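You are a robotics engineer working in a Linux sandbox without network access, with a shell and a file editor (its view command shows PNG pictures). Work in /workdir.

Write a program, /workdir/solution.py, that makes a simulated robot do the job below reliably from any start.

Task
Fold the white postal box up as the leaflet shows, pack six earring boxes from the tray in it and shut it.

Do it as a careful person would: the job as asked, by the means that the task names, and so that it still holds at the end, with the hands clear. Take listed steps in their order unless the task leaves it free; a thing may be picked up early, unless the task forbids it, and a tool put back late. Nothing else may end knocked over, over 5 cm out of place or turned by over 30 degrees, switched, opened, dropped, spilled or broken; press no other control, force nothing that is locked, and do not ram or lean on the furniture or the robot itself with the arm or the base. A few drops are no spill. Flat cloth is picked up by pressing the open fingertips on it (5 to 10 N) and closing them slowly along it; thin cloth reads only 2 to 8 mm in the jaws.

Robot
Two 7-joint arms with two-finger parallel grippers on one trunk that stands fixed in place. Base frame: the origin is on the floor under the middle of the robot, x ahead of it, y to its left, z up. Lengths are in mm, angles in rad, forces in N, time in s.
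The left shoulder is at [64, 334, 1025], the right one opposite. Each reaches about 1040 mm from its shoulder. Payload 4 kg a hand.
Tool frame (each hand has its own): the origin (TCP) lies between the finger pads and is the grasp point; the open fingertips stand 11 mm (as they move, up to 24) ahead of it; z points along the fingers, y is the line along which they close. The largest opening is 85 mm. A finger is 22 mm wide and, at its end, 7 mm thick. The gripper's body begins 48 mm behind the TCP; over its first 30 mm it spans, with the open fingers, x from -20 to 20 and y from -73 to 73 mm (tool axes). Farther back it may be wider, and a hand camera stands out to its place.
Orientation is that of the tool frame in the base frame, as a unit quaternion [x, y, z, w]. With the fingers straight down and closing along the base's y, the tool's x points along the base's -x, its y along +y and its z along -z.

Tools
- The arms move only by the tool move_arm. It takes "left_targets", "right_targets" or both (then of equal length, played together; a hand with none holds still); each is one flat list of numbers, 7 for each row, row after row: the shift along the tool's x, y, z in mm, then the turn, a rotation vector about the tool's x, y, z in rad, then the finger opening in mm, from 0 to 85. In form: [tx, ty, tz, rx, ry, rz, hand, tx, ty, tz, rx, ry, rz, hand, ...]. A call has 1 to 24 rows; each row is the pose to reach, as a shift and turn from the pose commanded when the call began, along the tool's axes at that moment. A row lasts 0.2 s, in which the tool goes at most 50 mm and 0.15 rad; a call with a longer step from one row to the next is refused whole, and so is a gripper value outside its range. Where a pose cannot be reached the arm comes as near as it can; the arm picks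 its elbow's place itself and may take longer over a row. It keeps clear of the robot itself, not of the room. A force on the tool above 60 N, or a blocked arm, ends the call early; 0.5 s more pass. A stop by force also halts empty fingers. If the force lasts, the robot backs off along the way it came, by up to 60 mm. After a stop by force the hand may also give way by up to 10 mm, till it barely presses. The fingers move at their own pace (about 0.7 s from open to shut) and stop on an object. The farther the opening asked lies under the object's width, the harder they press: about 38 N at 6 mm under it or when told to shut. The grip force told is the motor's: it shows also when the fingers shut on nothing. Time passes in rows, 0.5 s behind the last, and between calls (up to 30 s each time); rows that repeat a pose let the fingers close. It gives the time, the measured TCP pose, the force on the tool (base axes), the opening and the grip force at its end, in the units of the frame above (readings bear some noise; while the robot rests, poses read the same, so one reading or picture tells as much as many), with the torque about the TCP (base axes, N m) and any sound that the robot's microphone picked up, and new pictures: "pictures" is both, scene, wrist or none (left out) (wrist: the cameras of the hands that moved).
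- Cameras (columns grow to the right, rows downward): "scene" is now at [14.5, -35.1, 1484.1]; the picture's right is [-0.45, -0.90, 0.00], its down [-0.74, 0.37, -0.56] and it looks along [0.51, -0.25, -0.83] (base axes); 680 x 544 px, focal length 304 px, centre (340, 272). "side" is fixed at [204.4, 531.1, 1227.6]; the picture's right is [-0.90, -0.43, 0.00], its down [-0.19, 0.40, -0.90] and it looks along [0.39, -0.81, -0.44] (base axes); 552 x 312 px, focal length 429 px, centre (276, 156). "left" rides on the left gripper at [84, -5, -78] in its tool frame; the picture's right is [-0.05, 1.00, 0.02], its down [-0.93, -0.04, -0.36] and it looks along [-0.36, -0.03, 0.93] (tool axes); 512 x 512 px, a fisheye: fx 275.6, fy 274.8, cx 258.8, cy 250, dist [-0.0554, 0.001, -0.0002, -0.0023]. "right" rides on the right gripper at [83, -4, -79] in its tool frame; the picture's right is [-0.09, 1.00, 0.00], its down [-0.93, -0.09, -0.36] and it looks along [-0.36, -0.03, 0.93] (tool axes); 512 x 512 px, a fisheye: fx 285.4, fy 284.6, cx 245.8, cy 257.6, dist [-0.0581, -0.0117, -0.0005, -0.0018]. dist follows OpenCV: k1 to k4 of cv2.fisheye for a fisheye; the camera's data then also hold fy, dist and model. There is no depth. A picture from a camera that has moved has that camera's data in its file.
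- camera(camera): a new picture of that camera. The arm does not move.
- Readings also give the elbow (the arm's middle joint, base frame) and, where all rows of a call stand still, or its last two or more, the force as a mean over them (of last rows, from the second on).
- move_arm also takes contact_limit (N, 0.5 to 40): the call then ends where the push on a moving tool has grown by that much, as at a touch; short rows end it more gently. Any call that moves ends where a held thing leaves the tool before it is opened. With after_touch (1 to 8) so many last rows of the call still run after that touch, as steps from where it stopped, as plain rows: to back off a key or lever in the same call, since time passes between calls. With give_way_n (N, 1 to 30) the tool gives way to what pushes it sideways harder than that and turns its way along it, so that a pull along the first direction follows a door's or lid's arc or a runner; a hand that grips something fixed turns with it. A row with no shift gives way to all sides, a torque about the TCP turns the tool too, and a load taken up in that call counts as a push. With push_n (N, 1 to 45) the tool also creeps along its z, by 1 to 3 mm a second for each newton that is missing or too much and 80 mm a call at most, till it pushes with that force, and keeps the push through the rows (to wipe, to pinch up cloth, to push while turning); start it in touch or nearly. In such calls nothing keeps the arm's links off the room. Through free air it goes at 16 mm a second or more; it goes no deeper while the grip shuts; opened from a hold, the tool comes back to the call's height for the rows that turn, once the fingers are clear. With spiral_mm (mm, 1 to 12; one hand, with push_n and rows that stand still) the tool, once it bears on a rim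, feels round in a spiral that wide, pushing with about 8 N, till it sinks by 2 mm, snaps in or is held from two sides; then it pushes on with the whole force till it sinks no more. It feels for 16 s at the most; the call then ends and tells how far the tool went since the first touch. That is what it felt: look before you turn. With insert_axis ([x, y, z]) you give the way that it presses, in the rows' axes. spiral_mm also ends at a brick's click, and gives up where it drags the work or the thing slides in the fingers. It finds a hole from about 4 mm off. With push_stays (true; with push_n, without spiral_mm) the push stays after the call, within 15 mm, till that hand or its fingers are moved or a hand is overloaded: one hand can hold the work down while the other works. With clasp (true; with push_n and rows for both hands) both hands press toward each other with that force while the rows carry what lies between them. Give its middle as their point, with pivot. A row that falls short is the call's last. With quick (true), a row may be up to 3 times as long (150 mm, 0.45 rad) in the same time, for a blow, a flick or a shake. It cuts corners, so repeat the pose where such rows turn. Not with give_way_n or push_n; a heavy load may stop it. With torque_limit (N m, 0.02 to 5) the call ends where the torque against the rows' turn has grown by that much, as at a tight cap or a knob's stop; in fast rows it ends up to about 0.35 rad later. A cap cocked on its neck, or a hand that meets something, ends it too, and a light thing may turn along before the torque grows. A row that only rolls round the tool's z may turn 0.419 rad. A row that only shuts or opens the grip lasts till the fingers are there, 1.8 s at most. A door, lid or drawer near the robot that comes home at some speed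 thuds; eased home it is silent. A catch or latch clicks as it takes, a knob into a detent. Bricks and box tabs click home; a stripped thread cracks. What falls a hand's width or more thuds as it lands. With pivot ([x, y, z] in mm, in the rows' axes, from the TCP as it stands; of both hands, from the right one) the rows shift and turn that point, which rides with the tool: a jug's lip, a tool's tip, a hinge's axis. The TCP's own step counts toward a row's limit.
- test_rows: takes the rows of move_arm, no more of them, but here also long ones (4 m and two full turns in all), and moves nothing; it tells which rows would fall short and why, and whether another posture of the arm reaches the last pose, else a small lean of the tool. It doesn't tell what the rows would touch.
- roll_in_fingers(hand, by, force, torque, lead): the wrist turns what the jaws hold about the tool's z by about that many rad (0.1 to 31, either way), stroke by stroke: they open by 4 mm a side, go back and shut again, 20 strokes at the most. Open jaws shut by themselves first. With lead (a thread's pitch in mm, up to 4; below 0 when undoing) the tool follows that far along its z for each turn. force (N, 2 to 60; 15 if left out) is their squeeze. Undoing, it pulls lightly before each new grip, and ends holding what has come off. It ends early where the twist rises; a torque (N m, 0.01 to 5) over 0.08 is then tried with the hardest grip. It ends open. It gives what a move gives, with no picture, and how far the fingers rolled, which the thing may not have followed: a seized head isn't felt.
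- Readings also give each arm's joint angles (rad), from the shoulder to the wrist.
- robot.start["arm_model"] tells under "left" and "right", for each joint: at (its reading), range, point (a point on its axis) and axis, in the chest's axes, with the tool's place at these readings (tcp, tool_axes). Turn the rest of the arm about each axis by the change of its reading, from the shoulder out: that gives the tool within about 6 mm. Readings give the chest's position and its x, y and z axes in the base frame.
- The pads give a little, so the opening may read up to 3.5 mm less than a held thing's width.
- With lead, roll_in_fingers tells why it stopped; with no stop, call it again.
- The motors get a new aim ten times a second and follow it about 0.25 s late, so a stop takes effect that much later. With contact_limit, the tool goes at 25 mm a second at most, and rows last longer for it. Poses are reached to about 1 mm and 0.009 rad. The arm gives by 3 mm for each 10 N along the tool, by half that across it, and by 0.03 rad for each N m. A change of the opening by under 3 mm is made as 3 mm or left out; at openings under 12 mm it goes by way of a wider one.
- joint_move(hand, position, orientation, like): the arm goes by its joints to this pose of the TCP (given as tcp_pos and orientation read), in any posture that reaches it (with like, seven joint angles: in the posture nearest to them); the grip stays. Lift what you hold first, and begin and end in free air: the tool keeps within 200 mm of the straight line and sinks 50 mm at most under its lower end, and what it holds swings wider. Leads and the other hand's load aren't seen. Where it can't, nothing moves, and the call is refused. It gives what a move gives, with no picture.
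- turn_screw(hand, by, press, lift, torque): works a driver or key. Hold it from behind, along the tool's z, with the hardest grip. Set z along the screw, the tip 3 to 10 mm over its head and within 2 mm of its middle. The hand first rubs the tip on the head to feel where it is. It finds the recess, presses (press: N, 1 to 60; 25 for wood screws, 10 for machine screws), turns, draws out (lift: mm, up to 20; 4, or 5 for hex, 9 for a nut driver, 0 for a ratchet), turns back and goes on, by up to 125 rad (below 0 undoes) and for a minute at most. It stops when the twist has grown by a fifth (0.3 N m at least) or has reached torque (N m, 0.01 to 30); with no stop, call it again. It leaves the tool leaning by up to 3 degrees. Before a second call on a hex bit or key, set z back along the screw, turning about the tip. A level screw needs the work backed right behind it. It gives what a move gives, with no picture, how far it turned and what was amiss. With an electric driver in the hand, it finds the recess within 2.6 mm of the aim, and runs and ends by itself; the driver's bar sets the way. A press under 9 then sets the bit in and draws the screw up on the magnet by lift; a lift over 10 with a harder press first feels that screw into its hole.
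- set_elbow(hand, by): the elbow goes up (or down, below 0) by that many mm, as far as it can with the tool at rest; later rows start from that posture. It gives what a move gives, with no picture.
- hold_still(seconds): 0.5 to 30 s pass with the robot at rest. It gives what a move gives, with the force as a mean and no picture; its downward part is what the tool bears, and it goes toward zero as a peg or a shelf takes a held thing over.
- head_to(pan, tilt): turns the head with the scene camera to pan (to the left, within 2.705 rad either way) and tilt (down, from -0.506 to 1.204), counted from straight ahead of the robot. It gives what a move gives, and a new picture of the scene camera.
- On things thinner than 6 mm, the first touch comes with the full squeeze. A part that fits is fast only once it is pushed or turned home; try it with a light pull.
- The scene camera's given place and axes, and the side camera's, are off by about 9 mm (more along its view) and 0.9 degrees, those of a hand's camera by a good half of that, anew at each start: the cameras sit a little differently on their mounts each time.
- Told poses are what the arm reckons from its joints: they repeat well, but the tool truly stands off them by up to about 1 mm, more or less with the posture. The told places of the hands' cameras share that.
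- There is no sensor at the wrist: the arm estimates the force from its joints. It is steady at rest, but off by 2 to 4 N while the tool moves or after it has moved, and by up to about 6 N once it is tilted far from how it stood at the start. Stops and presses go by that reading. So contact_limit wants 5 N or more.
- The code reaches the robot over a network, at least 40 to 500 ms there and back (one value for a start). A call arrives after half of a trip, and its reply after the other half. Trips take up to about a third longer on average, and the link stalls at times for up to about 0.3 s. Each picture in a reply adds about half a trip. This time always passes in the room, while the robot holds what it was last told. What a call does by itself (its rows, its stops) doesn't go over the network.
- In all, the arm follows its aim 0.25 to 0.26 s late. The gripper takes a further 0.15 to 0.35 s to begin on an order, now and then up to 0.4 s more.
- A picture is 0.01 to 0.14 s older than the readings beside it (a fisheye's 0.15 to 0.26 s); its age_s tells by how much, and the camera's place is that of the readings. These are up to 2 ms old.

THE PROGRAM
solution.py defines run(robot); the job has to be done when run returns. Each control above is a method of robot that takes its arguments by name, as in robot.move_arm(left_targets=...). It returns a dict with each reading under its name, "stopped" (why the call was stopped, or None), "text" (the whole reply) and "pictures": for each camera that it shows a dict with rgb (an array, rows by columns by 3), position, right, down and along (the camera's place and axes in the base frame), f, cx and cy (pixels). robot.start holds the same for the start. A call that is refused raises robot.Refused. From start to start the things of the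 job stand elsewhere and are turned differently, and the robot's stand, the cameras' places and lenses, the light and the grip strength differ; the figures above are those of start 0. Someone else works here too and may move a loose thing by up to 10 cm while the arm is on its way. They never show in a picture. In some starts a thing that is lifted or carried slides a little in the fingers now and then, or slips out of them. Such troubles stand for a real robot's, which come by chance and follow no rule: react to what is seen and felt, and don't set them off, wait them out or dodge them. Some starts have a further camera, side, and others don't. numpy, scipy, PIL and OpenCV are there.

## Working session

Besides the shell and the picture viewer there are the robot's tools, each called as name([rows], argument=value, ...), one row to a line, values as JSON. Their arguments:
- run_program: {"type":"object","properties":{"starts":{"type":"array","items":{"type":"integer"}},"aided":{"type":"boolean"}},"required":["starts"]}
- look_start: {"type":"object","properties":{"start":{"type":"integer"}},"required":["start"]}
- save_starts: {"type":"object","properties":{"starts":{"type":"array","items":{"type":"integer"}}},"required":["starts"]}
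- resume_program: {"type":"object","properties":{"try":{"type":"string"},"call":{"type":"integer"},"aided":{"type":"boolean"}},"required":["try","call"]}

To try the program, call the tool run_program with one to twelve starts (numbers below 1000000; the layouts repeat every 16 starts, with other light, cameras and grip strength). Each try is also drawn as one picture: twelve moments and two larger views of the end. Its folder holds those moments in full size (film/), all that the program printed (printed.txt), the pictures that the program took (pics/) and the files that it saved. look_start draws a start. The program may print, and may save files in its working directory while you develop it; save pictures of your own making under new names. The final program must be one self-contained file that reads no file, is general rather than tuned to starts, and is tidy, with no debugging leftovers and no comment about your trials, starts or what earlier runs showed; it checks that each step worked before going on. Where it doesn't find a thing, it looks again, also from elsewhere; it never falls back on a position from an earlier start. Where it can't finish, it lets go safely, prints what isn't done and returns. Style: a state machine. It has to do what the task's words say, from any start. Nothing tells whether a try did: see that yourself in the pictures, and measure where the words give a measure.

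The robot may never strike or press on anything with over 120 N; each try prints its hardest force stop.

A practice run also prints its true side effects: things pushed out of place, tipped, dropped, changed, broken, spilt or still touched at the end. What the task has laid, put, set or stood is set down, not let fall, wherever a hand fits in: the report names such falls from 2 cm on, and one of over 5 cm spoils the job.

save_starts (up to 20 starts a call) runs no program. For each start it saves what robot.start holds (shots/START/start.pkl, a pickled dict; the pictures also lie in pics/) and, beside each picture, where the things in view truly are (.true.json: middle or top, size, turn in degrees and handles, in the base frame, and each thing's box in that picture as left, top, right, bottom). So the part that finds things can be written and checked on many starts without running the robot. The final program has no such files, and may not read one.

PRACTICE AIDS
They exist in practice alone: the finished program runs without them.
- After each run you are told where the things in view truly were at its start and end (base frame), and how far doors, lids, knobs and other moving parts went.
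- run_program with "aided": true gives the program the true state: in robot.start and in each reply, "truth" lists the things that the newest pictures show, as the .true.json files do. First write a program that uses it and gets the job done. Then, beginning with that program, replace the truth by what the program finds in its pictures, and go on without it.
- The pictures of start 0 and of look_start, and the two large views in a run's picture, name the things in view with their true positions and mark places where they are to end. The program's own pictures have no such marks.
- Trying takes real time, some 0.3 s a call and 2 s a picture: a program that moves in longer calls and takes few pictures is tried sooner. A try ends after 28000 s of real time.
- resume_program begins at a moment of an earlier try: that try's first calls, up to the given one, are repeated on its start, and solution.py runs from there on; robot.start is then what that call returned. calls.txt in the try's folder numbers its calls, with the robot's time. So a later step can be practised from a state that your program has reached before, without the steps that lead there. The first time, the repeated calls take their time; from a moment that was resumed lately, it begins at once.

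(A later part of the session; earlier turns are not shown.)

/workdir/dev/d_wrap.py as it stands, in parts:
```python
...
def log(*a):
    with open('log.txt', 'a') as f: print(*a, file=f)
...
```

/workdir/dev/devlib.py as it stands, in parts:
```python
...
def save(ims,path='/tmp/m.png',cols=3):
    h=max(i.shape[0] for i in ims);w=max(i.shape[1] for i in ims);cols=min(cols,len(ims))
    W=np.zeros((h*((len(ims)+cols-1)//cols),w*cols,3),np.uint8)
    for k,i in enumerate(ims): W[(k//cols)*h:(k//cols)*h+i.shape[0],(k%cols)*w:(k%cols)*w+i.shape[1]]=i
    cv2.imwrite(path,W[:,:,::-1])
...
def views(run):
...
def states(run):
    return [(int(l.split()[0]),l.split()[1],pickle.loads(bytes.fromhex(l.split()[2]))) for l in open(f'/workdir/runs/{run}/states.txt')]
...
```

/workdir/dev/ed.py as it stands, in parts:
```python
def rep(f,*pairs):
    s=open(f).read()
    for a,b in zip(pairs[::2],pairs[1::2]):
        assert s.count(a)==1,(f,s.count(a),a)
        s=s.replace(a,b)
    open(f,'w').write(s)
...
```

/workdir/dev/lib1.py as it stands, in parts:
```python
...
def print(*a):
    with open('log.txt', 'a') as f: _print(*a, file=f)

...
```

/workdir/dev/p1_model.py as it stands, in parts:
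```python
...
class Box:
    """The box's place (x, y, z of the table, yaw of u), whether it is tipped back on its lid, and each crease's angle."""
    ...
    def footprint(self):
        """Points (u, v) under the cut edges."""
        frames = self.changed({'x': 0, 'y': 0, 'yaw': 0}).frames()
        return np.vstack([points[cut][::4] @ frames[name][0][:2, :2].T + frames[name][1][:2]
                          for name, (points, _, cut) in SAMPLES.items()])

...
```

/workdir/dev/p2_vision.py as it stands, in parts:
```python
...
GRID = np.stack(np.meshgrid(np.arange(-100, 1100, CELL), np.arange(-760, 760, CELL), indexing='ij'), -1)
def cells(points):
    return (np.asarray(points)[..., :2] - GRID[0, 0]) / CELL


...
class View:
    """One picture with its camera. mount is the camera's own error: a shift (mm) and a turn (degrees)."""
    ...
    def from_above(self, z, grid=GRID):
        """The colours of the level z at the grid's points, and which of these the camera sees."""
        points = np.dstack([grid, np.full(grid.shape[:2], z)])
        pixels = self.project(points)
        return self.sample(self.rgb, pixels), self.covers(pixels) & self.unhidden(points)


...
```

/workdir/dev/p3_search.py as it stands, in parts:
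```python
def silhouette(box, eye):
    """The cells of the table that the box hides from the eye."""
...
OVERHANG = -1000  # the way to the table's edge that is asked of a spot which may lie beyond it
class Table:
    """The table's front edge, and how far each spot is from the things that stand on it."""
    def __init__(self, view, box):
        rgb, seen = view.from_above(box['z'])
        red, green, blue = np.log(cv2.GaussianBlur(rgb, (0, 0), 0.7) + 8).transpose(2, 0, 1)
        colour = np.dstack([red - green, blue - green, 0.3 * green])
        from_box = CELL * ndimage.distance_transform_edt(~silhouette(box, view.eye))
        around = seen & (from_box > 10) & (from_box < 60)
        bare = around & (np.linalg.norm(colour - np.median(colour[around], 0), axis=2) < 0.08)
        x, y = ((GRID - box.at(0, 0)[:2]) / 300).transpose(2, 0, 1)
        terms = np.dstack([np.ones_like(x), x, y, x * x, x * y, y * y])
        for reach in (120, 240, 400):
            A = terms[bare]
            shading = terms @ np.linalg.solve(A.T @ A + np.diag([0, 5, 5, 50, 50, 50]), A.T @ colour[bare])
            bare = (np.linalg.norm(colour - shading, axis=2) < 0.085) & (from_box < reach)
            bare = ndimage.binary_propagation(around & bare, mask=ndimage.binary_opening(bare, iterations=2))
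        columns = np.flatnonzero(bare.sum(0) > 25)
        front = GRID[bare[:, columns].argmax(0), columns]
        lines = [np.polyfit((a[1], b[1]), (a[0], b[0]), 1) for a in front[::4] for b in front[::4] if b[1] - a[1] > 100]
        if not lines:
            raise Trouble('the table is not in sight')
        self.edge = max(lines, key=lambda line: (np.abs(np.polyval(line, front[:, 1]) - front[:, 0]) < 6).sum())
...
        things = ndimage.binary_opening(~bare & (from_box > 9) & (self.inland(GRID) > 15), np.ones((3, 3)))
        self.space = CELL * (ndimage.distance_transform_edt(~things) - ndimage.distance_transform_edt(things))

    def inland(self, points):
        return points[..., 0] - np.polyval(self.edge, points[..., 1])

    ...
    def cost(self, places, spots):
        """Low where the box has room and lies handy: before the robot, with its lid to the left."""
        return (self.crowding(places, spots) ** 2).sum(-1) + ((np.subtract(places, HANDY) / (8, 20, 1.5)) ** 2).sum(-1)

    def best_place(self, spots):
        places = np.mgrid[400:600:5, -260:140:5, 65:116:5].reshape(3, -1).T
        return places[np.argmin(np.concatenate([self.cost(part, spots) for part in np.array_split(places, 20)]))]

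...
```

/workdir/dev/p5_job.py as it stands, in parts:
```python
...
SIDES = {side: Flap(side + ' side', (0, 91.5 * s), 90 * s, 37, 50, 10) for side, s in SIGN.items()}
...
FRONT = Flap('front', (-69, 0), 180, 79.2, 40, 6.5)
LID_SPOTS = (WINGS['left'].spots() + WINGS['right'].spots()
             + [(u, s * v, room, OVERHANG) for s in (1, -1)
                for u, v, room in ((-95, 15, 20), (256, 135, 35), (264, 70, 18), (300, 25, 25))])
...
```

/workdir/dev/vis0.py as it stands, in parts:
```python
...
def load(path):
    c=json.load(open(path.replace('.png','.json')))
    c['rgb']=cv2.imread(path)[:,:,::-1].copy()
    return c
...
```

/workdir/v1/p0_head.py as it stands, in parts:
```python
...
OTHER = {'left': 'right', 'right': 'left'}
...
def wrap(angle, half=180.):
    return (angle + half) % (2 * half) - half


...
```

View /tmp/m.png

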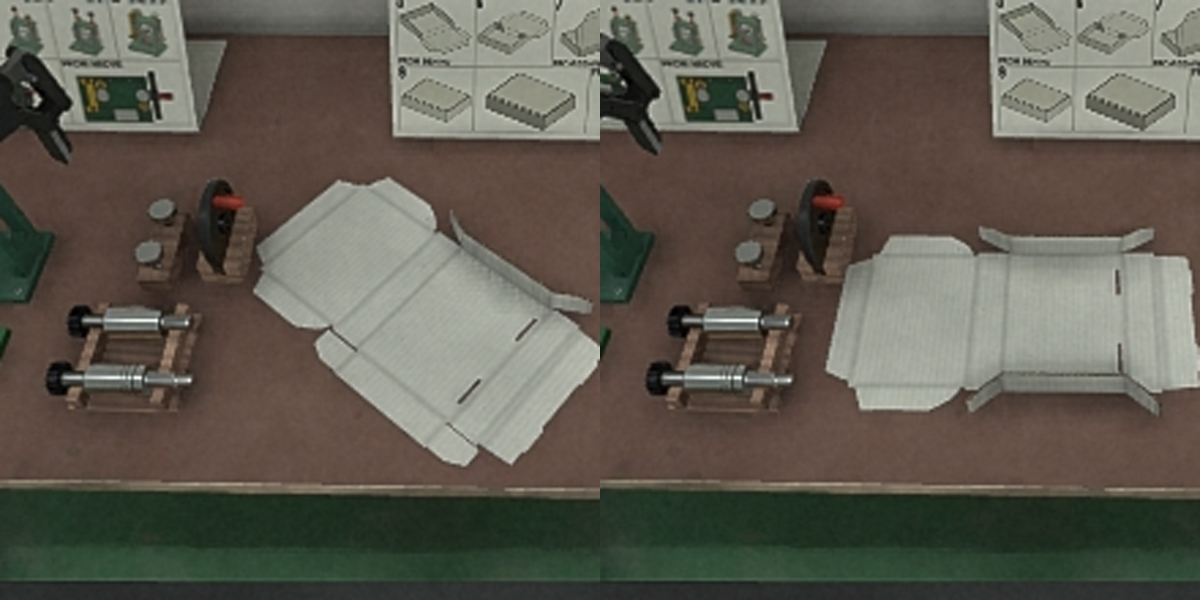

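```bash
cd /tmp; sed -n 1,140p /workdir/dev/p2_vision.py; python3 - <<'E'
import sys
exec(open('/workdir/dev/devlib.py').read())
V=views('092_start511')
ims=[]
for n in (38,66,144):
    d=[d for d in V if d['n']==n][0]
    v=d['view']; box=Box(**d['box'])
    T=Table(v,box)
    rgb,seen=v.from_above(box['z'])
    im=np.clip(rgb*1.5,0,255).astype(np.uint8)
    m=T.space<0
    im2=im.copy(); im2[m&~ndimage.binary_erosion(m)]=(255,255,0)
    a=cells(np.array([[250,-420],[760,480]])).astype(int)
    ims.append(cv2.resize(im2[a[0,0]:a[1,0],a[0,1]:a[1,1]][::-1,::-1],None,fx=2.5,fy=2.5,interpolation=cv2.INTER_NEAREST))
print(ims[0].shape)
save(ims,cols=2)
E
```

```text
# ---------------------------------------------------------------- seeing

CELL = 4.
GRID = np.stack(np.meshgrid(np.arange(-100, 1100, CELL), np.arange(-760, 760, CELL), indexing='ij'), -1)


def cells(points):
    return (np.asarray(points)[..., :2] - GRID[0, 0]) / CELL


def crossing(eye, points, middle, R, half):
    """The shares of the way from the eye to each point at which the ray enters and leaves a block."""
    e, d = (eye - middle) @ R, (points - eye) @ R
    d = np.where(np.abs(d) < 1e-9, 1e-9, d)
    a, b = (-half - e) / d, (half - e) / d
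    return np.minimum(a, b).max(-1), np.maximum(a, b).min(-1)


class View:
    """One picture with its camera. mount is the camera's own error: a shift (mm) and a turn (degrees)."""

    def __init__(self, picture, name, mount=None, hands=()):
        self.name, self.data, self.hands = name, picture, hands
        self.rgb = np.asarray(picture['rgb'], np.float32)
        self.told = np.array(picture['position'], float)
        self.axes = Rotation.from_matrix(np.array([picture['right'], picture['down'], picture['along']]).T).as_matrix()
        self.remount(np.zeros(6) if mount is None else mount)
        self.smooth = cv2.GaussianBlur(self.rgb, (0, 0), 0.7)

    def remount(self, mount):
        self.mount = np.array(mount, float)
        self.eye = self.told + self.axes @ self.mount[:3]
        self.R = self.axes @ turn(self.mount[3:], 1.)

    def project(self, points):
        d, c = (np.asarray(points, float) - self.eye) @ self.R, self.data
        r = np.hypot(d[..., 0], d[..., 1]) + 1e-9
        angle = np.arctan2(r, d[..., 2])
        if 'dist' in c:
            bent = angle * np.polyval(list(c['dist'])[::-1] + [1.], angle ** 2)
        else:
            bent = np.tan(np.minimum(angle, 1.3))
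        bent = np.where(angle > 1.25, 9., bent) / r
        return np.stack([c['cx'] + c['f'] * bent * d[..., 0], c['cy'] + c.get('fy', c['f']) * bent * d[..., 1]], -1)

    def covers(self, pixels, margin=6):
        h, w, _ = self.rgb.shape
        inside = (pixels > margin).all(-1) & (pixels < (w - margin, h - margin)).all(-1)
        if 'dist' in self.data:
            inside &= np.linalg.norm(pixels - (self.data['cx'], self.data['cy']), axis=-1) < 1.0 * self.data['f'] - margin
        return inside

    def unhidden(self, points):
        """Which points no hand or arm hides."""
        clear = np.ones(points.shape[:-1], bool)
        for solid in self.hands:
            enter, leave = crossing(self.eye, points, *solid)
            clear &= ~((enter < leave) & (enter > 0) & (enter < 1))
        return clear

    def sample(self, image, pixels):
        pixels = pixels.astype(np.float32)
        return cv2.remap(image, pixels[..., 0], pixels[..., 1], cv2.INTER_LINEAR, borderMode=cv2.BORDER_REPLICATE)

    def from_above(self, z, grid=GRID):
        """The colours of the level z at the grid's points, and which of these the camera sees."""
        points = np.dstack([grid, np.full(grid.shape[:2], z)])
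        pixels = self.project(points)
        return self.sample(self.rgb, pixels), self.covers(pixels) & self.unhidden(points)


def hand_solids(tcp, R, gap, elbow=None):
    """Boxes (middle, axes, half sizes) that enclose a hand and, given its elbow, its arm."""
    tip = finger_reach(gap)
    parts = [((0, 0, -110), (42, 48, 62)), ((0, 0, -70), (22, 76, 30))]
    for s in (1, -1):
        parts += [((0, s * (gap / 2 + 7), tip - 20), (13, 9, 22)),
                  ((0, s * (gap / 2 + 16), tip - 52), (22, 28, 20))]
    if elbow is not None:
        parts += [((65, 0, -105), (50, 52, 38)), ((0, 0, -260), (55, 55, 110))]
    solids = [(tcp + R @ middle, R, np.array(half, float)) for middle, half in parts]
    if elbow is not None:
        wrist = tcp - 310 * R[:, 2]
        along = unit(np.array(elbow) - wrist)
        across = unit(np.cross(along, [0.1, 0.2, 1.]))
        solids.append(((wrist + elbow) / 2, np.array([across, np.cross(along, across), along]).T, np.array([60, 60, 220.])))
    return solids


def finger_reach(gap):
    """How far the finger ends stand ahead of the TCP."""
    return math.sqrt(57.5 ** 2 - (gap / 2 - 5.5) ** 2) - 33.


def visible_edges(box, view):
    """Outline points that the view should show with the table or a dark cut edge beyond them."""
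    found = []
    for name, (R, t) in box.frames().items():
        points, normals, cut = SAMPLES[name]
        facing = (view.eye - t) @ R[:, 2]
        flat = np.c_[points + CARD / 2 * normals * ~cut[:, None], np.full(len(points), math.copysign(CARD / 2, facing))]
        P, N = flat @ R.T + t, np.c_[normals, np.zeros(len(points))] @ R.T
        sight = (view.eye - P) / np.linalg.norm(view.eye - P, axis=1, keepdims=True)
        edge_shows = cut & ((sight * N).sum(1) > 0.45)
        out = N - edge_shows[:, None] * np.sign(facing) * R[:, 2]
        pixels = view.project(P)
        before = box.hits(view.eye, P - 2.5 * out)
        beyond = box.hits(view.eye, P + np.where(cut, 2.5, 1)[:, None] * N, skip=name)
        good = view.covers(pixels) & view.unhidden(P - 3 * out) & view.unhidden(P + 3 * out)
        good &= (before > 0.99) & np.isfinite(before)
        good &= np.where(edge_shows, beyond > 0.99, np.isinf(beyond) & (np.abs(sight @ R[:, 2]) > 0.25))
        along = view.project(P + np.cross(R[:, 2], N)) - pixels
        across = along[:, ::-1] * (1, -1) / (np.linalg.norm(along, axis=1, keepdims=True) + 1e-9)
        across *= np.sign(((view.project(P + out) - pixels) * across).sum(1, keepdims=True))
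        if good.any():
            found.append((name, flat[good], pixels[good], across[good]))
    return found


def find_edges(view, pixels, across, span):
    """Where and whether, within span pixels of the expected edge, white card gives way to something darker or browner."""
    steps = np.arange(-span - 3, span + 3.01, 0.5)
    lines, along = pixels[:, None] + steps[None, :, None] * across[:, None], across[:, None, ::-1] * (1, -1)
    rgb = np.mean([view.sample(view.smooth, lines + k * along) for k in (-2, 0, 2)], 0)
    light, warm = rgb.min(2), np.log((rgb[..., 0] + 10) / (rgb[..., 2] + 10))
    dims = (light[:, :-4] - light[:, 4:]) / np.maximum(light.max(1, keepdims=True), 80)
    fall = (np.maximum(dims, 0) + 0.8 * (warm[:, 4:] - warm[:, :-4]))[:, 3:-3]
    steps = steps[5:-5]
    best = np.argmax(fall[:, 1:-1] * (1 - 0.4 * (steps[1:-1] / span) ** 2), 1) + 1
    rows = np.arange(len(best))
    a, b, c = fall[rows, best - 1], fall[rows, best], fall[rows, best + 1]
    shift = steps[best] + 0.25 * (a - c) / np.minimum(a - 2 * b + c, -1e-6)
    real = (b >= a) & (b >= c) & (b > 0.1)
    return pixels + np.where(real, shift, 0)[:, None] * across, real


def fit_box(box, views, free, spans=(8, 4, 2.5), remount=False):
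    """Move the free values (name: how far they may be off) till the outline lies on the pictures' edges.

    Gives the box and the share of its outline that was found, among the edges that run the worst way.
(320, 562, 3)
```

View /tmp/m.png

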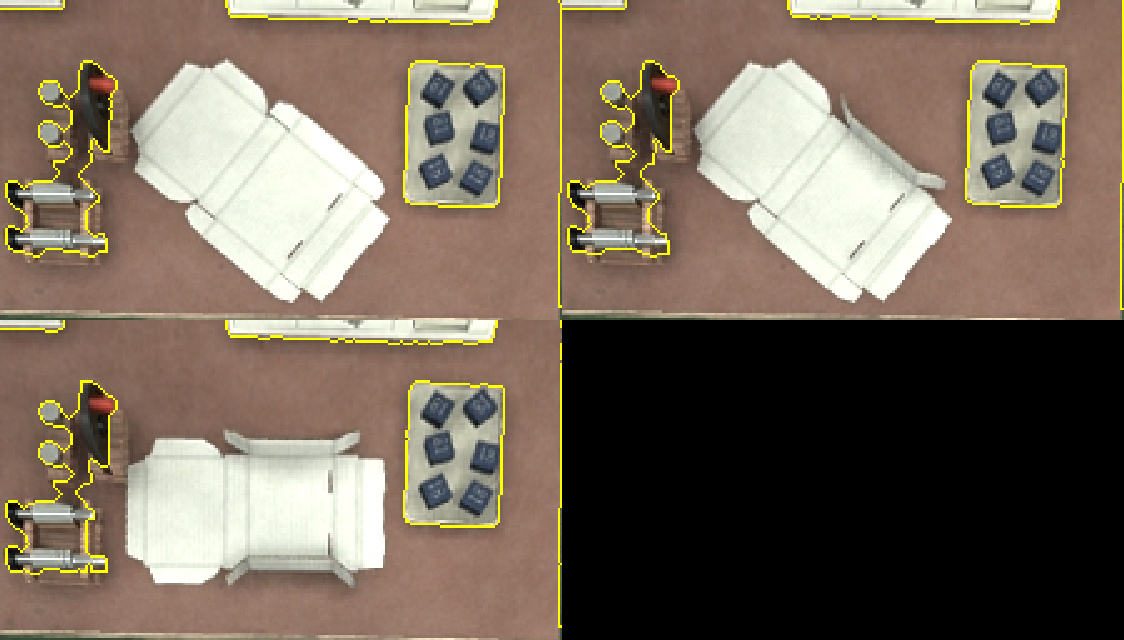

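```bash
cd /tmp; python3 - <<'E'
import sys,os,re
exec(open('/workdir/dev/devlib.py').read())
seen={}
for p in sorted(glob.glob('/workdir/runs/*/views.pkl'),reverse=True):
    run=p.split('/')[-2]; s=int(run.split('start')[1])
    if s in seen or int(run[:3])<50: continue
    try:
        with open(p,'rb') as f:
            for i in range(14):
                d=pickle.load(f)
                if d['state']=='fold_first_side' and d['name']=='scene':
                    seen[s]=(run,d); break
    except Exception as e: pass
print(len(seen),sorted(seen))
pickle.dump(seen,open('/tmp/tables.pkl','wb'))
E
ls /workdir/runs/091_start500 /workdir/runs/091_start500/pics | head -50; cat /workdir/runs/091_start500/pics/049_scene.json
```

```text
53 [0, 1, 2, 6, 9, 10, 11, 12, 13, 15, 17, 20, 21, 23, 30, 35, 40, 112, 127, 142, 200, 201, 202, 203, 204, 205, 206, 207, 208, 209, 210, 211, 212, 213, 214, 215, 216, 217, 218, 219, 317, 400, 401, 402, 403, 404, 405, 406, 407, 408, 409, 410, 511]
/workdir/runs/091_start500:
calls.txt
film
film.png
pics
printed.txt
solution.py

/workdir/runs/091_start500/pics:
000_left.json
000_left.png
000_right.json
000_right.png
000_scene.json
000_scene.png
000_side.json
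000_side.png
004_scene.json
004_scene.png
006_scene.json
006_scene.png
011_left.json
011_left.png
015_left.json
015_left.png
019_left.json
019_left.png
030_right.json
030_right.png
034_right.json
034_right.png
038_right.json
038_right.png
047_scene.json
047_scene.png
048_scene.json
048_scene.png
050_scene.json
050_scene.png
055_right.json
055_right.png
084_left.json
084_left.png
087_scene.json
087_scene.png
089_scene.json
089_scene.png
093_right.json
093_right.png
106_right.jsoncat: /workdir/runs/091_start500/pics/049_scene.json: No such file or directory
```

```bash
cd /tmp; python3 - <<'E'
import sys,os,re
exec(open('/workdir/dev/devlib.py').read())
S=pickle.load(open('/tmp/tables.pkl','rb'))
ims=[]
for s in (511,15,127,207,400,401):
    run,d=S[s]
    d['pic']['rgb']=cv2.imdecode(d['pic']['rgb'],1)
    v=View(d['pic'],d['name'],d['mount'],d['hands']); box=Box(**d['box'])
    T=Table(v,box)
    rgb,seen=v.from_above(box['z'])
    L=np.log(cv2.GaussianBlur(rgb,(0,0),0.7)+8)
    g=L[...,1]
    rough=np.linalg.norm(np.dstack(np.gradient(g)),axis=2)
    rough=cv2.GaussianBlur(rough,(0,0),1.5)
    im=np.clip(rgb*1.5,0,255).astype(np.uint8)
    m=T.space<0
    im[m&~ndimage.binary_erosion(m)]=(255,255,0)
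    a=cells(np.array([[250,-420],[760,480]])).astype(int)
    r=cv2.applyColorMap(np.clip(rough/0.1*255,0,255).astype(np.uint8),cv2.COLORMAP_JET)[...,::-1]
    for x in (im,r): ims.append(cv2.resize(x[a[0,0]:a[1,0],a[0,1]:a[1,1]][::-1,::-1],None,fx=1.8,fy=1.8,interpolation=cv2.INTER_NEAREST))
    free=(T.space>30)&(T.inland(GRID)>30)&(ndimage.distance_transform_edt(~silhouette(box,v.eye))>6)
    print(s,np.percentile(rough[free],[50,90,99,100])*100)
save(ims,cols=4)
E
```

```text
511 [0.99 1.48 2.31 4.08]
15 [1.41 1.91 2.38 3.13]
127 [1.12 1.57 2.22 3.3 ]
207 [0.66 1.07 1.74 3.17]
400 [0.73 1.11 1.84 2.84]
401 [0.96 1.4  2.05 2.92]
```

View /tmp/m.png

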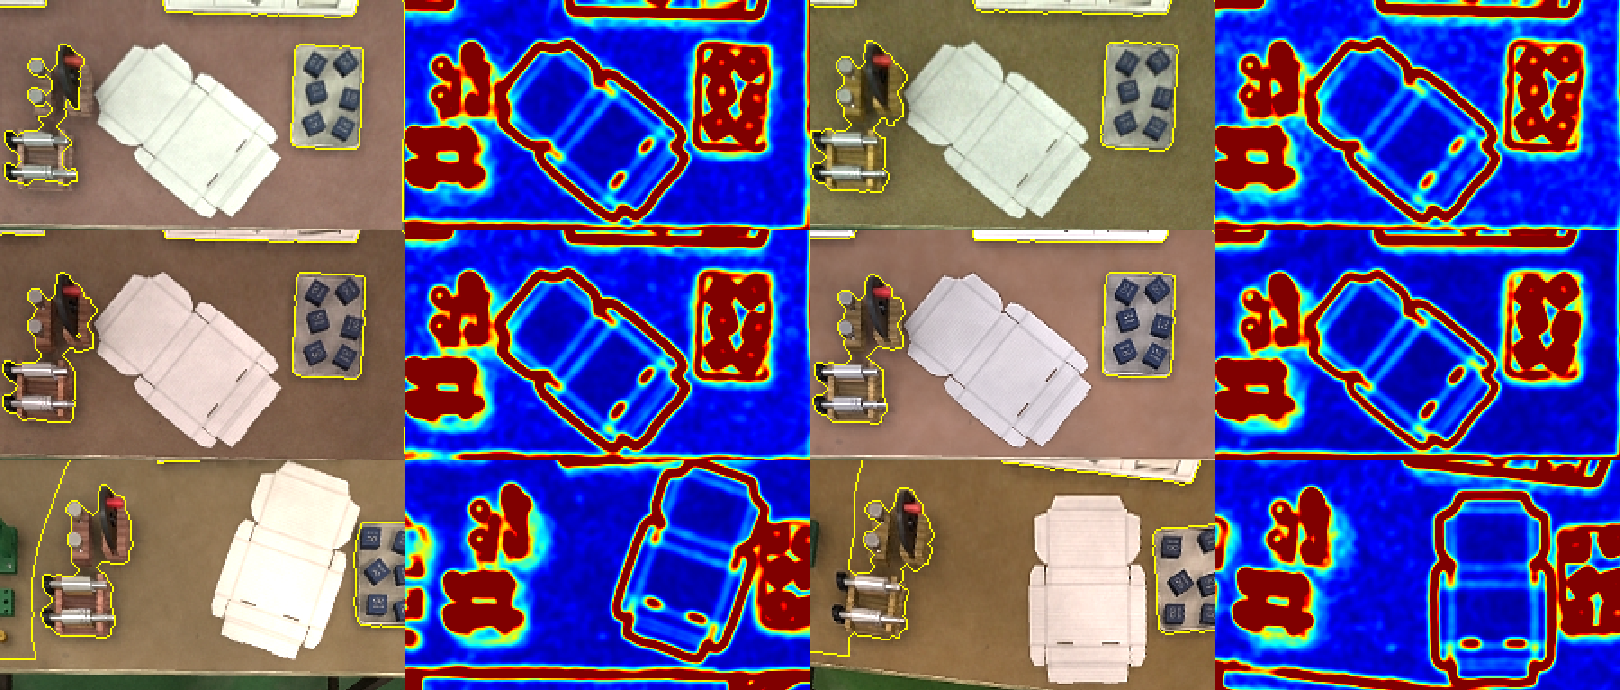

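```bash
cd /workdir/dev; cp p3_search.py /tmp/p3_old.py; cat ed.py; python3 - <<'E'
import importlib.util
sp=importlib.util.spec_from_file_location('ed','/workdir/dev/ed.py'); ed=importlib.util.module_from_spec(sp); sp.loader.exec_module(ed)
ed.rep('/workdir/dev/p3_search.py',
"""        things = ndimage.binary_opening(~bare & (from_box > 9) & (self.inland(GRID) > 15), np.ones((3, 3)))
""",
"""        rough = (np.linalg.norm(np.gradient(green), axis=0) > 0.045) & (self.inland(GRID) > 15)  # wood has the table's colour
        bare &= ~ndimage.binary_erosion(ndimage.binary_closing(rough & (from_box > 16), iterations=2))
        things = ndimage.binary_opening(~bare & (from_box > 9) & (self.inland(GRID) > 15), np.ones((3, 3)))
""")
E
cd /tmp; cat > /tmp/tb.py <<'E'
import sys,os,re
exec(open('/workdir/dev/devlib.py').read())
New=Table
exec(open('/tmp/p3_old.py').read()); Old=Table
S=pickle.load(open('/tmp/tables.pkl','rb'))
res=[]
for s,(run,d) in S.items():
    d['pic']['rgb']=cv2.imdecode(d['pic']['rgb'],1)
    v=View(d['pic'],d['name'],d['mount'],d['hands']); box=Box(**d['box'])
    T,O=New(v,box),Old(v,box)
    rgb,seen=v.from_above(box['z'])
    im=np.clip(rgb*1.5,0,255).astype(np.uint8)
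    a=cells(np.array([[250,-480],[800,480]])).astype(int); sl=np.s_[a[0,0]:a[1,0],a[0,1]:a[1,1]]
    for t,c in ((T,(255,0,0)),(O,(255,255,0))):
        m=t.space<0
        im[m&~ndimage.binary_erosion(m)]=c
    grow=O.space[sl][T.space[sl]<0].max()
    res.append((grow,s,cv2.resize(im[sl][::-1,::-1],None,fx=2,fy=2,interpolation=cv2.INTER_NEAREST)))
res.sort(key=lambda r:-r[0])
print([(r[1],int(r[0])) for r in res])
save([r[2] for r in res[:9]],cols=3)
E
python3 /tmp/tb.py
```

```text
def rep(f,*pairs):
    s=open(f).read()
    for a,b in zip(pairs[::2],pairs[1::2]):
        assert s.count(a)==1,(f,s.count(a),a)
        s=s.replace(a,b)
    open(f,'w').write(s)
def cut(f,a,b,new):
    s=open(f).read(); i=s.index(a); j=s.index(b,i+1) if b else len(s)
    open(f,'w').write(s[:i]+new+s[j:])
[(211, 40), (12, 40), (511, 28), (317, 28), (215, 28), (127, 24), (204, 23), (407, 22), (410, 21), (10, 21), (30, 20), (9, 20), (408, 20), (406, 20), (405, 20), (403, 20), (214, 20), (209, 20), (201, 20), (210, 20), (203, 20), (200, 20), (23, 20), (142, 20), (40, 20), (21, 20), (17, 20), (2, 20), (11, 20), (20, 17), (218, 16), (217, 16), (205, 16), (112, 16), (409, 16), (404, 16), (402, 16), (400, 16), (219, 16), (216, 16), (213, 16), (208, 16), (207, 16), (206, 16), (202, 16), (1, 16), (35, 16), (6, 16), (15, 16), (13, 16), (0, 16), (401, 14), (212, 12)]
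```

View /tmp/m.png

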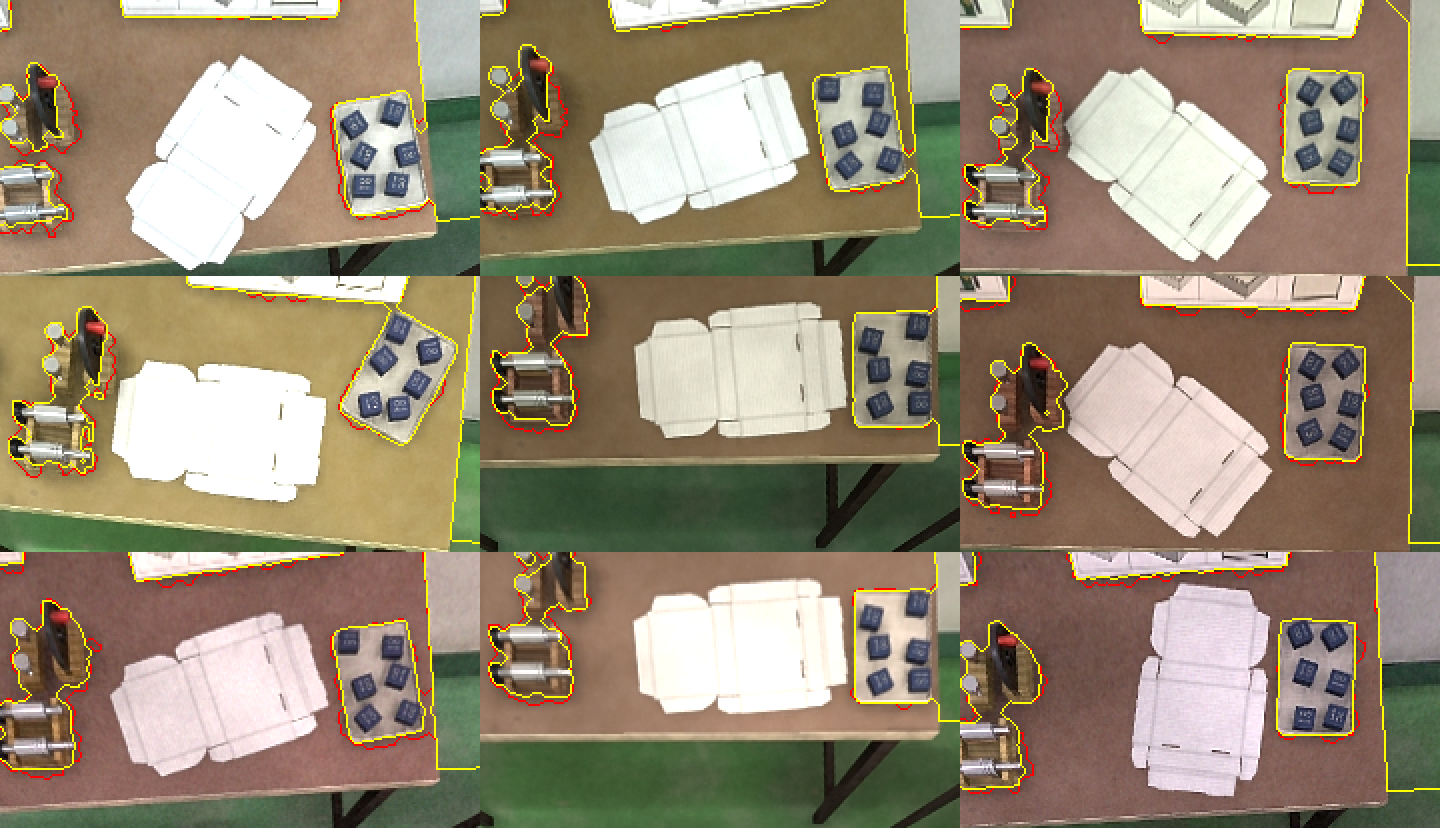

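```bash
cd /tmp; nproc; cat > /tmp/tb2.py <<'E'
import sys,os,re
exec(open('/workdir/dev/devlib.py').read())
exec(open('/workdir/dev/p4_arms.py').read()); exec(open('/workdir/dev/p5_job.py').read())
New=Table
exec(open('/tmp/p3_old.py').read()); Old=Table
S=pickle.load(open('/tmp/tables.pkl','rb'))
def one(s):
    run=S[s][0]; out=[]
    calls=[int(m[1]) for l in open(f'/workdir/runs/{run}/log.txt') if (m:=re.match(r'#(\d+) t=\d+ room',l))]
    first=states(run)[-1][2].get('first')
    with open(f'/workdir/runs/{run}/views.pkl','rb') as f:
        while True:
            try: d=pickle.load(f)
            except EOFError: break
            if d['n'] not in calls or d['name']!='scene' or d['state'] not in('fold_second_side','fold_front_ears','fold_back_ears','fold_far_wing','shut_lid'): continue
            d['pic']['rgb']=cv2.imdecode(d['pic']['rgb'],1)
            v=View(d['pic'],d['name'],d['mount'],d['hands']); box=Box(**d['box'])
            T,O=New(v,box),Old(v,box)
            spots={'fold_second_side':FRONT.spots()[:6] + SIDES[OTHER[first]].spots(),'fold_front_ears':FRONT.spots()[:6]}.get(d['state'],LID_SPOTS)
            spots=[(u, w, 18, OVERHANG) for u, w in box.footprint()] + [(0, 0, 0, 100)]+spots
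            start = box['x'], box['y'], 90 + wrap(box['yaw'] - 90)
            g,h=T.best_place(spots),O.best_place(spots)
            rgb,seen=v.from_above(box['z'])
            im=np.clip(rgb*1.5,0,255).astype(np.uint8)
            a=cells(np.array([[250,-480],[800,480]])).astype(int); sl=np.s_[a[0,0]:a[1,0],a[0,1]:a[1,1]]
            for t,c in ((T,(255,0,0)),(O,(255,255,0))):
                m=t.space<0
                im[m&~ndimage.binary_erosion(m)]=c
            out.append(dict(s=s,n=d['n'],state=d['state'],new=g,old=h,cn=(int(T.cost(start,spots)),int(T.cost(g,spots))),co=(int(O.cost(start,spots)),int(O.cost(h,spots))),im=cv2.resize(im[sl][::-1,::-1],None,fx=2,fy=2,interpolation=cv2.INTER_NEAREST)))
    return out
import multiprocessing as mp
with mp.Pool(os.cpu_count()) as p: R=sum(p.map(one,[s for s in S if s>=200 or s in(127,)]),[])
pickle.dump(R,open('/tmp/tb2.pkl','wb'))
print(len(R))
for r in R:
    if np.abs(r['new']-r['old']).max()>10 or r['cn'][0]-r['cn'][1]>max(60,2*(r['co'][0]-r['co'][1])) or r['s']%16==15: print({k:v for k,v in r.items() if k!='im'})
E
time OMP_NUM_THREADS=1 timeout 560 python3 /tmp/tb2.py | sed 's/array//g; s/[{}()'"'"']//g'
```

```text
2
172
s: 511, n: 66, state: fold_second_side, new: [405,  10,  85], old: [450,  30,  95], cn: 728, 62, co: 728, 27
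s: 511, n: 83, state: fold_second_side, new: [425,   0,  90], old: [450,   5,  90], cn: 4583, 19, co: 4427, 7
s: 511, n: 124, state: fold_front_ears, new: [400,  10,  85], old: [450,  30,  90], cn: 2013, 59, co: 2011, 17
s: 511, n: 144, state: fold_front_ears, new: [440,  25,  95], old: [450,  30,  90], cn: 498, 33, co: 498, 17
s: 511, n: 163, state: fold_front_ears, new: [440,  25,  95], old: [450,  30,  95], cn: 507, 33, co: 507, 27
s: 511, n: 183, state: fold_front_ears, new: [445,  25,  95], old: [450,  30,  90], cn: 553, 49, co: 553, 17
s: 511, n: 203, state: fold_front_ears, new: [440,  25,  95], old: [450,  30,  95], cn: 618, 33, co: 618, 27
s: 410, n: 225, state: fold_back_ears, new: [450, -30,  90], old: [450, -40,  90], cn: 308, 1, co: 30, 0
s: 410, n: 283, state: fold_far_wing, new: [450, -30,  90], old: [450, -40,  90], cn: 300, 1, co: 124, 0
s: 406, n: 66, state: fold_second_side, new: [425, -60,  90], old: [445, -60,  90], cn: 5787, 10, co: 5685, 0
s: 402, n: 106, state: fold_front_ears, new: [455, -10,  90], old: [455, -20,  90], cn: 939, 4, co: 313, 2
s: 402, n: 292, state: fold_far_wing, new: [445, -65,  90], old: [450, -55,  90], cn: 129, 0, co: 0, 0
s: 402, n: 632, state: shut_lid, new: [440, -55,  90], old: [450, -50,  90], cn: 168, 1, co: 0, 0
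s: 317, n: 216, state: fold_back_ears, new: [450, -60,  90], old: [450, -55,  90], cn: 278, 0, co: 75, 0
s: 219, n: 106, state: fold_front_ears, new: [455, -60,  90], old: [450, -50,  90], cn: 350, 0, co: 93, 0
s: 219, n: 555, state: shut_lid, new: [450, -95,  90], old: [450, -90,  90], cn: 69, 5, co: 5, 4
s: 218, n: 226, state: fold_back_ears, new: [450, -35,  90], old: [450, -35,  90], cn: 176, 0, co: 53, 0
s: 217, n: 550, state: shut_lid, new: [ 445, -110,   90], old: [ 445, -100,   90], cn: 125, 9, co: 10, 6
s: 214, n: 537, state: shut_lid, new: [ 450, -105,   90], old: [ 450, -100,   90], cn: 76, 7, co: 15, 6
s: 208, n: 281, state: fold_far_wing, new: [ 445, -120,   90], old: [ 450, -105,   90], cn: 731, 12, co: 85, 7
s: 208, n: 573, state: shut_lid, new: [ 420, -105,   90], old: [ 450, -105,   90], cn: 1581, 21, co: 7, 7
s: 207, n: 67, state: fold_second_side, new: [410,   5,  85], old: [405,  30,  95], cn: 804, 237, co: 804, 122
s: 207, n: 109, state: fold_front_ears, new: [400,  25,  90], old: [420,  20,  95], cn: 108, 53, co: 108, 40
s: 207, n: 224, state: fold_back_ears, new: [450, -45,  90], old: [450, -50,  90], cn: 5476, 0, co: 5476, 0
s: 207, n: 291, state: fold_far_wing, new: [450, -50,  90], old: [450, -50,  90], cn: 0, 0, co: 0, 0
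s: 207, n: 551, state: shut_lid, new: [450, -50,  90], old: [450, -50,  90], cn: 0, 0, co: 0, 0
s: 210, n: 107, state: fold_front_ears, new: [440, -15,  90], old: [450, -20,  90], cn: 1192, 13, co: 564, 2
s: 210, n: 224, state: fold_back_ears, new: [435, -60,  90], old: [445, -50,  90], cn: 1239, 3, co: 38, 0
s: 210, n: 551, state: shut_lid, new: [440, -65,  90], old: [445, -50,  90], cn: 95, 2, co: 0, 0
s: 206, n: 537, state: shut_lid, new: [435, -20,  90], old: [440, -20,  90], cn: 145, 5, co: 56, 3
s: 204, n: 107, state: fold_front_ears, new: [445,  -5,  90], old: [450, -15,  90], cn: 131, 5, co: 3, 3
s: 202, n: 219, state: fold_back_ears, new: [450, -40,  90], old: [450, -40,  90], cn: 222, 0, co: 84, 0
s: 127, n: 66, state: fold_second_side, new: [400,  10,  70], old: [400,  10,  70], cn: 830, 249, co: 830, 246
s: 127, n: 110, state: fold_front_ears, new: [400,   5,  80], old: [400,   5,  80], cn: 234, 137, co: 234, 137
s: 127, n: 265, state: fold_back_ears, new: [450, -50,  90], old: [450, -50,  90], cn: 618, 0, co: 473, 0
s: 127, n: 332, state: fold_far_wing, new: [450, -50,  90], old: [450, -50,  90], cn: 0, 0, co: 0, 0
s: 127, n: 590, state: shut_lid, new: [450, -50,  90], old: [450, -50,  90], cn: 0, 0, co: 0, 0
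real	2m38.699s
user	4m24.218s
sys	0m7.118s
```

```bash
cd /tmp; python3 - <<'E'
exec(open('/workdir/dev/devlib.py').read())
R=pickle.load(open('/tmp/tb2.pkl','rb'))
save([r['im'] for r in R if (r['s'],r['n']) in ((208,573),(210,224),(511,144),(402,106),(511,66),(511,124))],cols=3)
E
```

```text
(no output)
```

View /tmp/m.png

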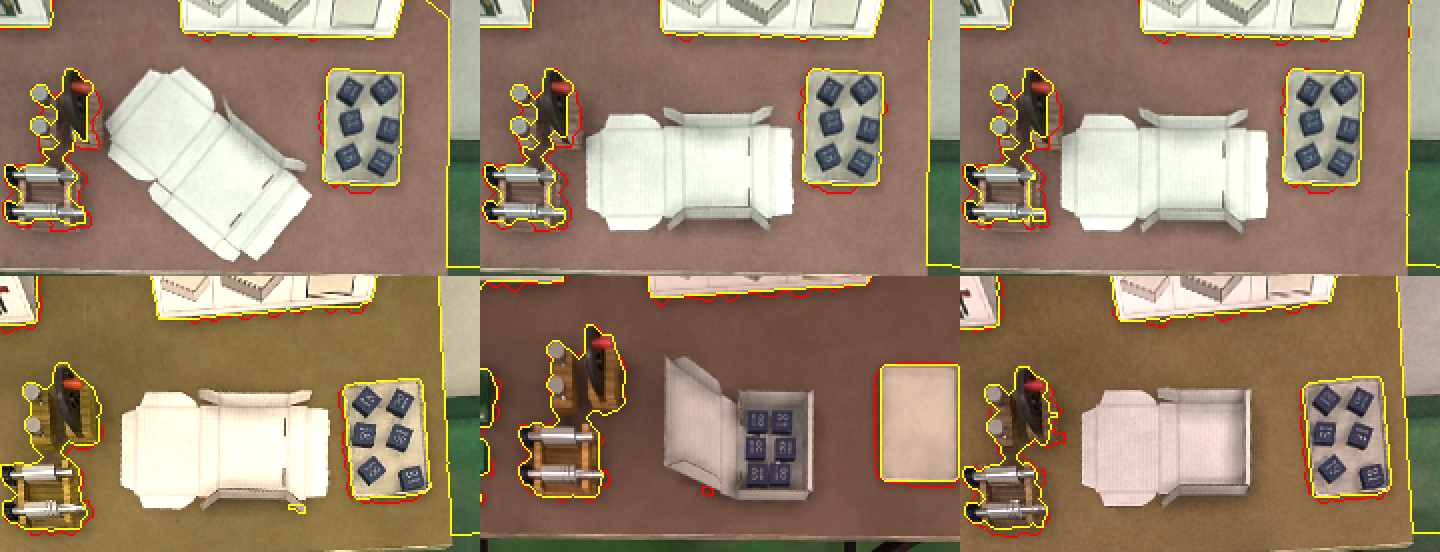

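```bash
cd /tmp; cat > /tmp/tb3.py <<'E'
exec(open('/workdir/dev/devlib.py').read())
import os
S=pickle.load(open('/tmp/tables.pkl','rb'))
if not os.path.exists('/tmp/tb3.pkl'):
    D=[]
    for s,n in ((511,66),(211,0),(12,0),(317,0),(208,573),(210,224),(15,0),(204,107)):
        d=S[s][1]
        if n:
            with open(f'/workdir/runs/{S[s][0]}/views.pkl','rb') as f:
                while (d:=pickle.load(f))['n']!=n: pass
        D.append(d)
    pickle.dump(D,open('/tmp/tb3.pkl','wb'))
ims=[]
for d in pickle.load(open('/tmp/tb3.pkl','rb')):
    d['pic']['rgb']=cv2.imdecode(d['pic']['rgb'],1)
    v=View(d['pic'],d['name'],d['mount'],d['hands']); box=Box(**d['box'])
    rgb,seen=v.from_above(box['z'])
    g=np.log(cv2.GaussianBlur(rgb,(0,0),0.7)+8)[...,1]
    rough=ndimage.median_filter(np.abs(ndimage.laplace(g)),5)
    im=np.clip(rgb*1.5,0,255).astype(np.uint8)
    a=cells(np.array([[280,-420],[760,480]])).astype(int)
    r=cv2.applyColorMap(np.clip(rough/0.06*255,0,255).astype(np.uint8),cv2.COLORMAP_JET)[...,::-1]
    for x in (im,r): ims.append(cv2.resize(x[a[0,0]:a[1,0],a[0,1]:a[1,1]][::-1,::-1],None,fx=1.8,fy=1.8,interpolation=cv2.INTER_NEAREST))
save(ims,cols=4)
E
python3 /tmp/tb3.py
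```

```text
(no output)
```

View /tmp/m.png

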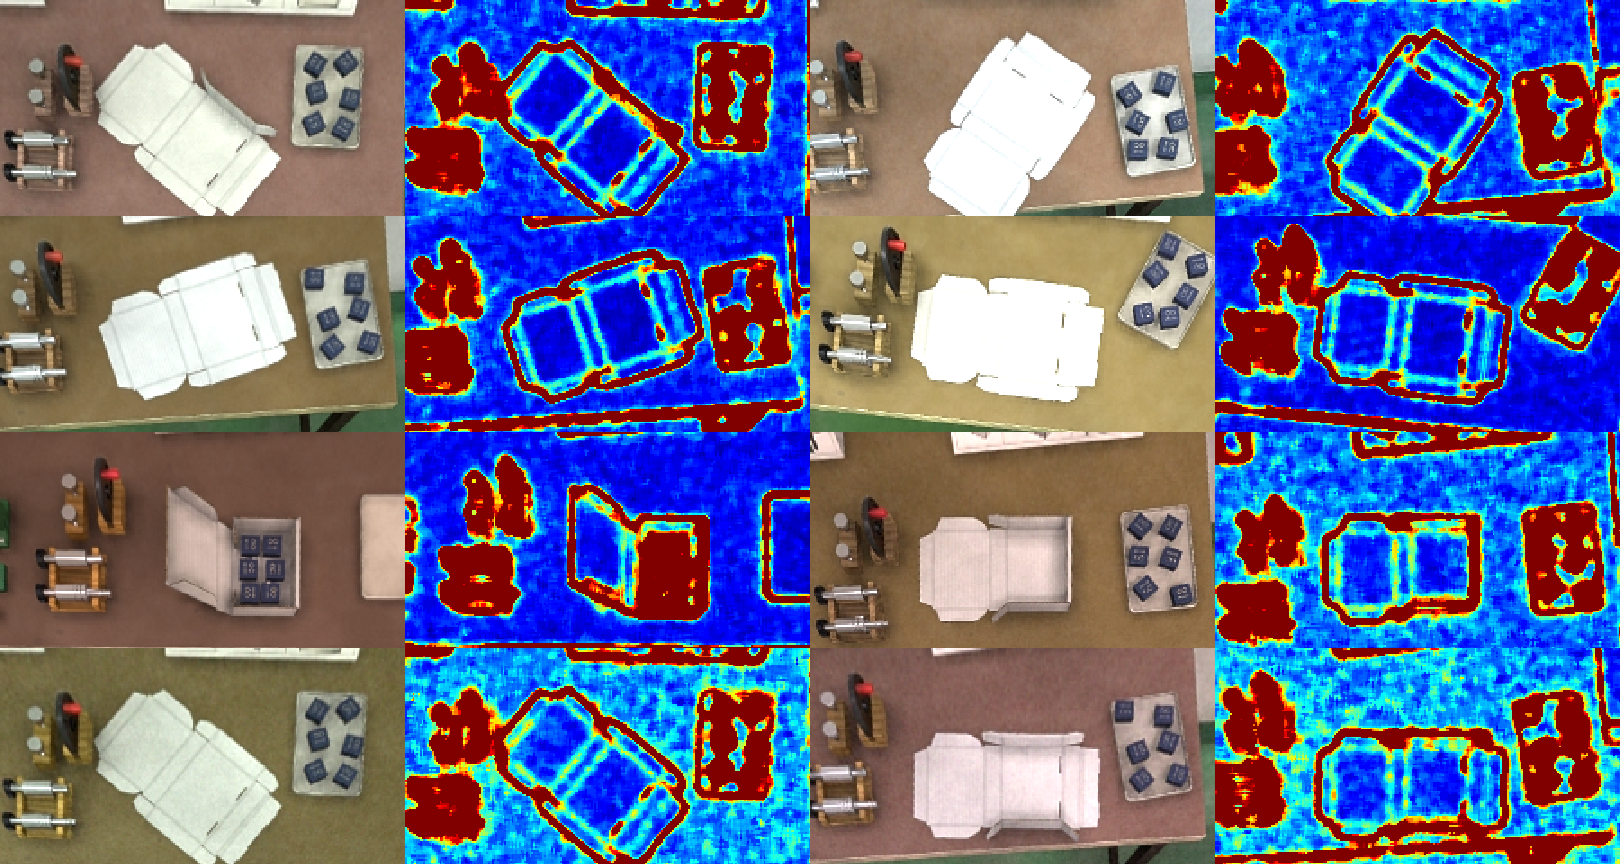

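```bash
cd /workdir/dev; cp /tmp/p3_old.py p3_search.py; python3 - <<'E'
import importlib.util
sp=importlib.util.spec_from_file_location('ed','/workdir/dev/ed.py'); ed=importlib.util.module_from_spec(sp); sp.loader.exec_module(ed)
ed.rep('/workdir/dev/p3_search.py',
"""        things = ndimage.binary_opening(~bare & (from_box > 9) & (self.inland(GRID) > 15), np.ones((3, 3)))
""",
"""        grain = ndimage.median_filter(np.abs(ndimage.laplace(green)), 5)  # shows things that have the table's colour
        bare &= ~ndimage.binary_erosion(grain > 0.025 + 1.3 * np.median(grain[bare]), np.ones((3, 3)))
        things = ndimage.binary_opening(~bare & (from_box > 9) & (self.inland(GRID) > 15), np.ones((3, 3)))
""")
E
cd /tmp; time OMP_NUM_THREADS=1 timeout 560 python3 /tmp/tb2.py | sed 's/array//g; s/[{}()'"'"']//g'; python3 /tmp/tb.py
```

```text
172
s: 511, n: 66, state: fold_second_side, new: [415,  25,  95], old: [450,  30,  95], cn: 803, 44, co: 728, 27
s: 511, n: 83, state: fold_second_side, new: [425,   0,  90], old: [450,   5,  90], cn: 4427, 19, co: 4427, 7
s: 511, n: 124, state: fold_front_ears, new: [415,  30,  95], old: [450,  30,  90], cn: 3461, 57, co: 2011, 17
s: 511, n: 144, state: fold_front_ears, new: [420,  25,  95], old: [450,  30,  90], cn: 609, 39, co: 498, 17
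s: 511, n: 163, state: fold_front_ears, new: [425,  30,  95], old: [450,  30,  95], cn: 577, 40, co: 507, 27
s: 511, n: 183, state: fold_front_ears, new: [425,  25,  95], old: [450,  30,  90], cn: 633, 39, co: 553, 17
s: 511, n: 203, state: fold_front_ears, new: [430,  30,  95], old: [450,  30,  95], cn: 702, 37, co: 618, 27
s: 410, n: 66, state: fold_second_side, new: [435,  55,  95], old: [435,  40,  90], cn: 20014, 42, co: 17469, 24
s: 407, n: 67, state: fold_second_side, new: [540, -50,  90], old: [540, -50,  90], cn: 5331, 126, co: 2525, 126
s: 402, n: 66, state: fold_second_side, new: [445, -10,  90], old: [445, -25,  90], cn: 38552, 5, co: 38280, 1
s: 317, n: 66, state: fold_second_side, new: [450, -40,  90], old: [450, -40,  90], cn: 126, 0, co: 36, 0
s: 317, n: 95, state: fold_front_ears, new: [450, -40,  90], old: [450, -40,  90], cn: 78, 0, co: 36, 0
s: 218, n: 66, state: fold_second_side, new: [440,  55,  95], old: [440,  40,  90], cn: 21304, 40, co: 18567, 21
s: 207, n: 67, state: fold_second_side, new: [405,  30,  95], old: [405,  30,  95], cn: 804, 122, co: 804, 122
s: 207, n: 109, state: fold_front_ears, new: [405,  20,  90], old: [420,  20,  95], cn: 281, 47, co: 108, 40
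s: 207, n: 224, state: fold_back_ears, new: [450, -50,  90], old: [450, -50,  90], cn: 5514, 0, co: 5476, 0
s: 207, n: 291, state: fold_far_wing, new: [450, -50,  90], old: [450, -50,  90], cn: 0, 0, co: 0, 0
s: 207, n: 551, state: shut_lid, new: [450, -50,  90], old: [450, -50,  90], cn: 0, 0, co: 0, 0
s: 210, n: 224, state: fold_back_ears, new: [445, -50,  90], old: [445, -50,  90], cn: 172, 0, co: 38, 0
s: 202, n: 65, state: fold_second_side, new: [425,  55,  90], old: [445,  40,  90], cn: 21607, 38, co: 17588, 20
s: 127, n: 66, state: fold_second_side, new: [400,  10,  70], old: [400,  10,  70], cn: 830, 246, co: 830, 246
s: 127, n: 110, state: fold_front_ears, new: [400,  10,  80], old: [400,   5,  80], cn: 250, 144, co: 234, 137
s: 127, n: 265, state: fold_back_ears, new: [450, -50,  90], old: [450, -50,  90], cn: 473, 0, co: 473, 0
s: 127, n: 332, state: fold_far_wing, new: [450, -50,  90], old: [450, -50,  90], cn: 0, 0, co: 0, 0
s: 127, n: 590, state: shut_lid, new: [450, -50,  90], old: [450, -50,  90], cn: 0, 0, co: 0, 0
[(211, 40), (511, 35), (317, 32), (12, 31), (208, 20), (10, 20), (9, 16), (410, 16), (407, 16), (406, 16), (401, 16), (218, 16), (209, 16), (203, 16), (202, 16), (23, 16), (112, 16), (17, 16), (2, 16), (142, 12), (408, 12), (400, 12), (216, 12), (215, 12), (206, 12), (200, 12), (1, 12), (40, 12), (21, 12), (6, 12), (11, 12), (0, 12), (409, 11), (217, 11), (214, 11), (20, 11), (405, 8), (30, 8), (404, 8), (402, 8), (213, 8), (205, 8), (204, 8), (127, 8), (212, 5), (210, 5), (35, 5), (403, 4), (219, 4), (207, 4), (201, 4), (15, 4), (13, 4)]
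real	2m36.513s
user	4m29.219s
sys	0m4.906s
```

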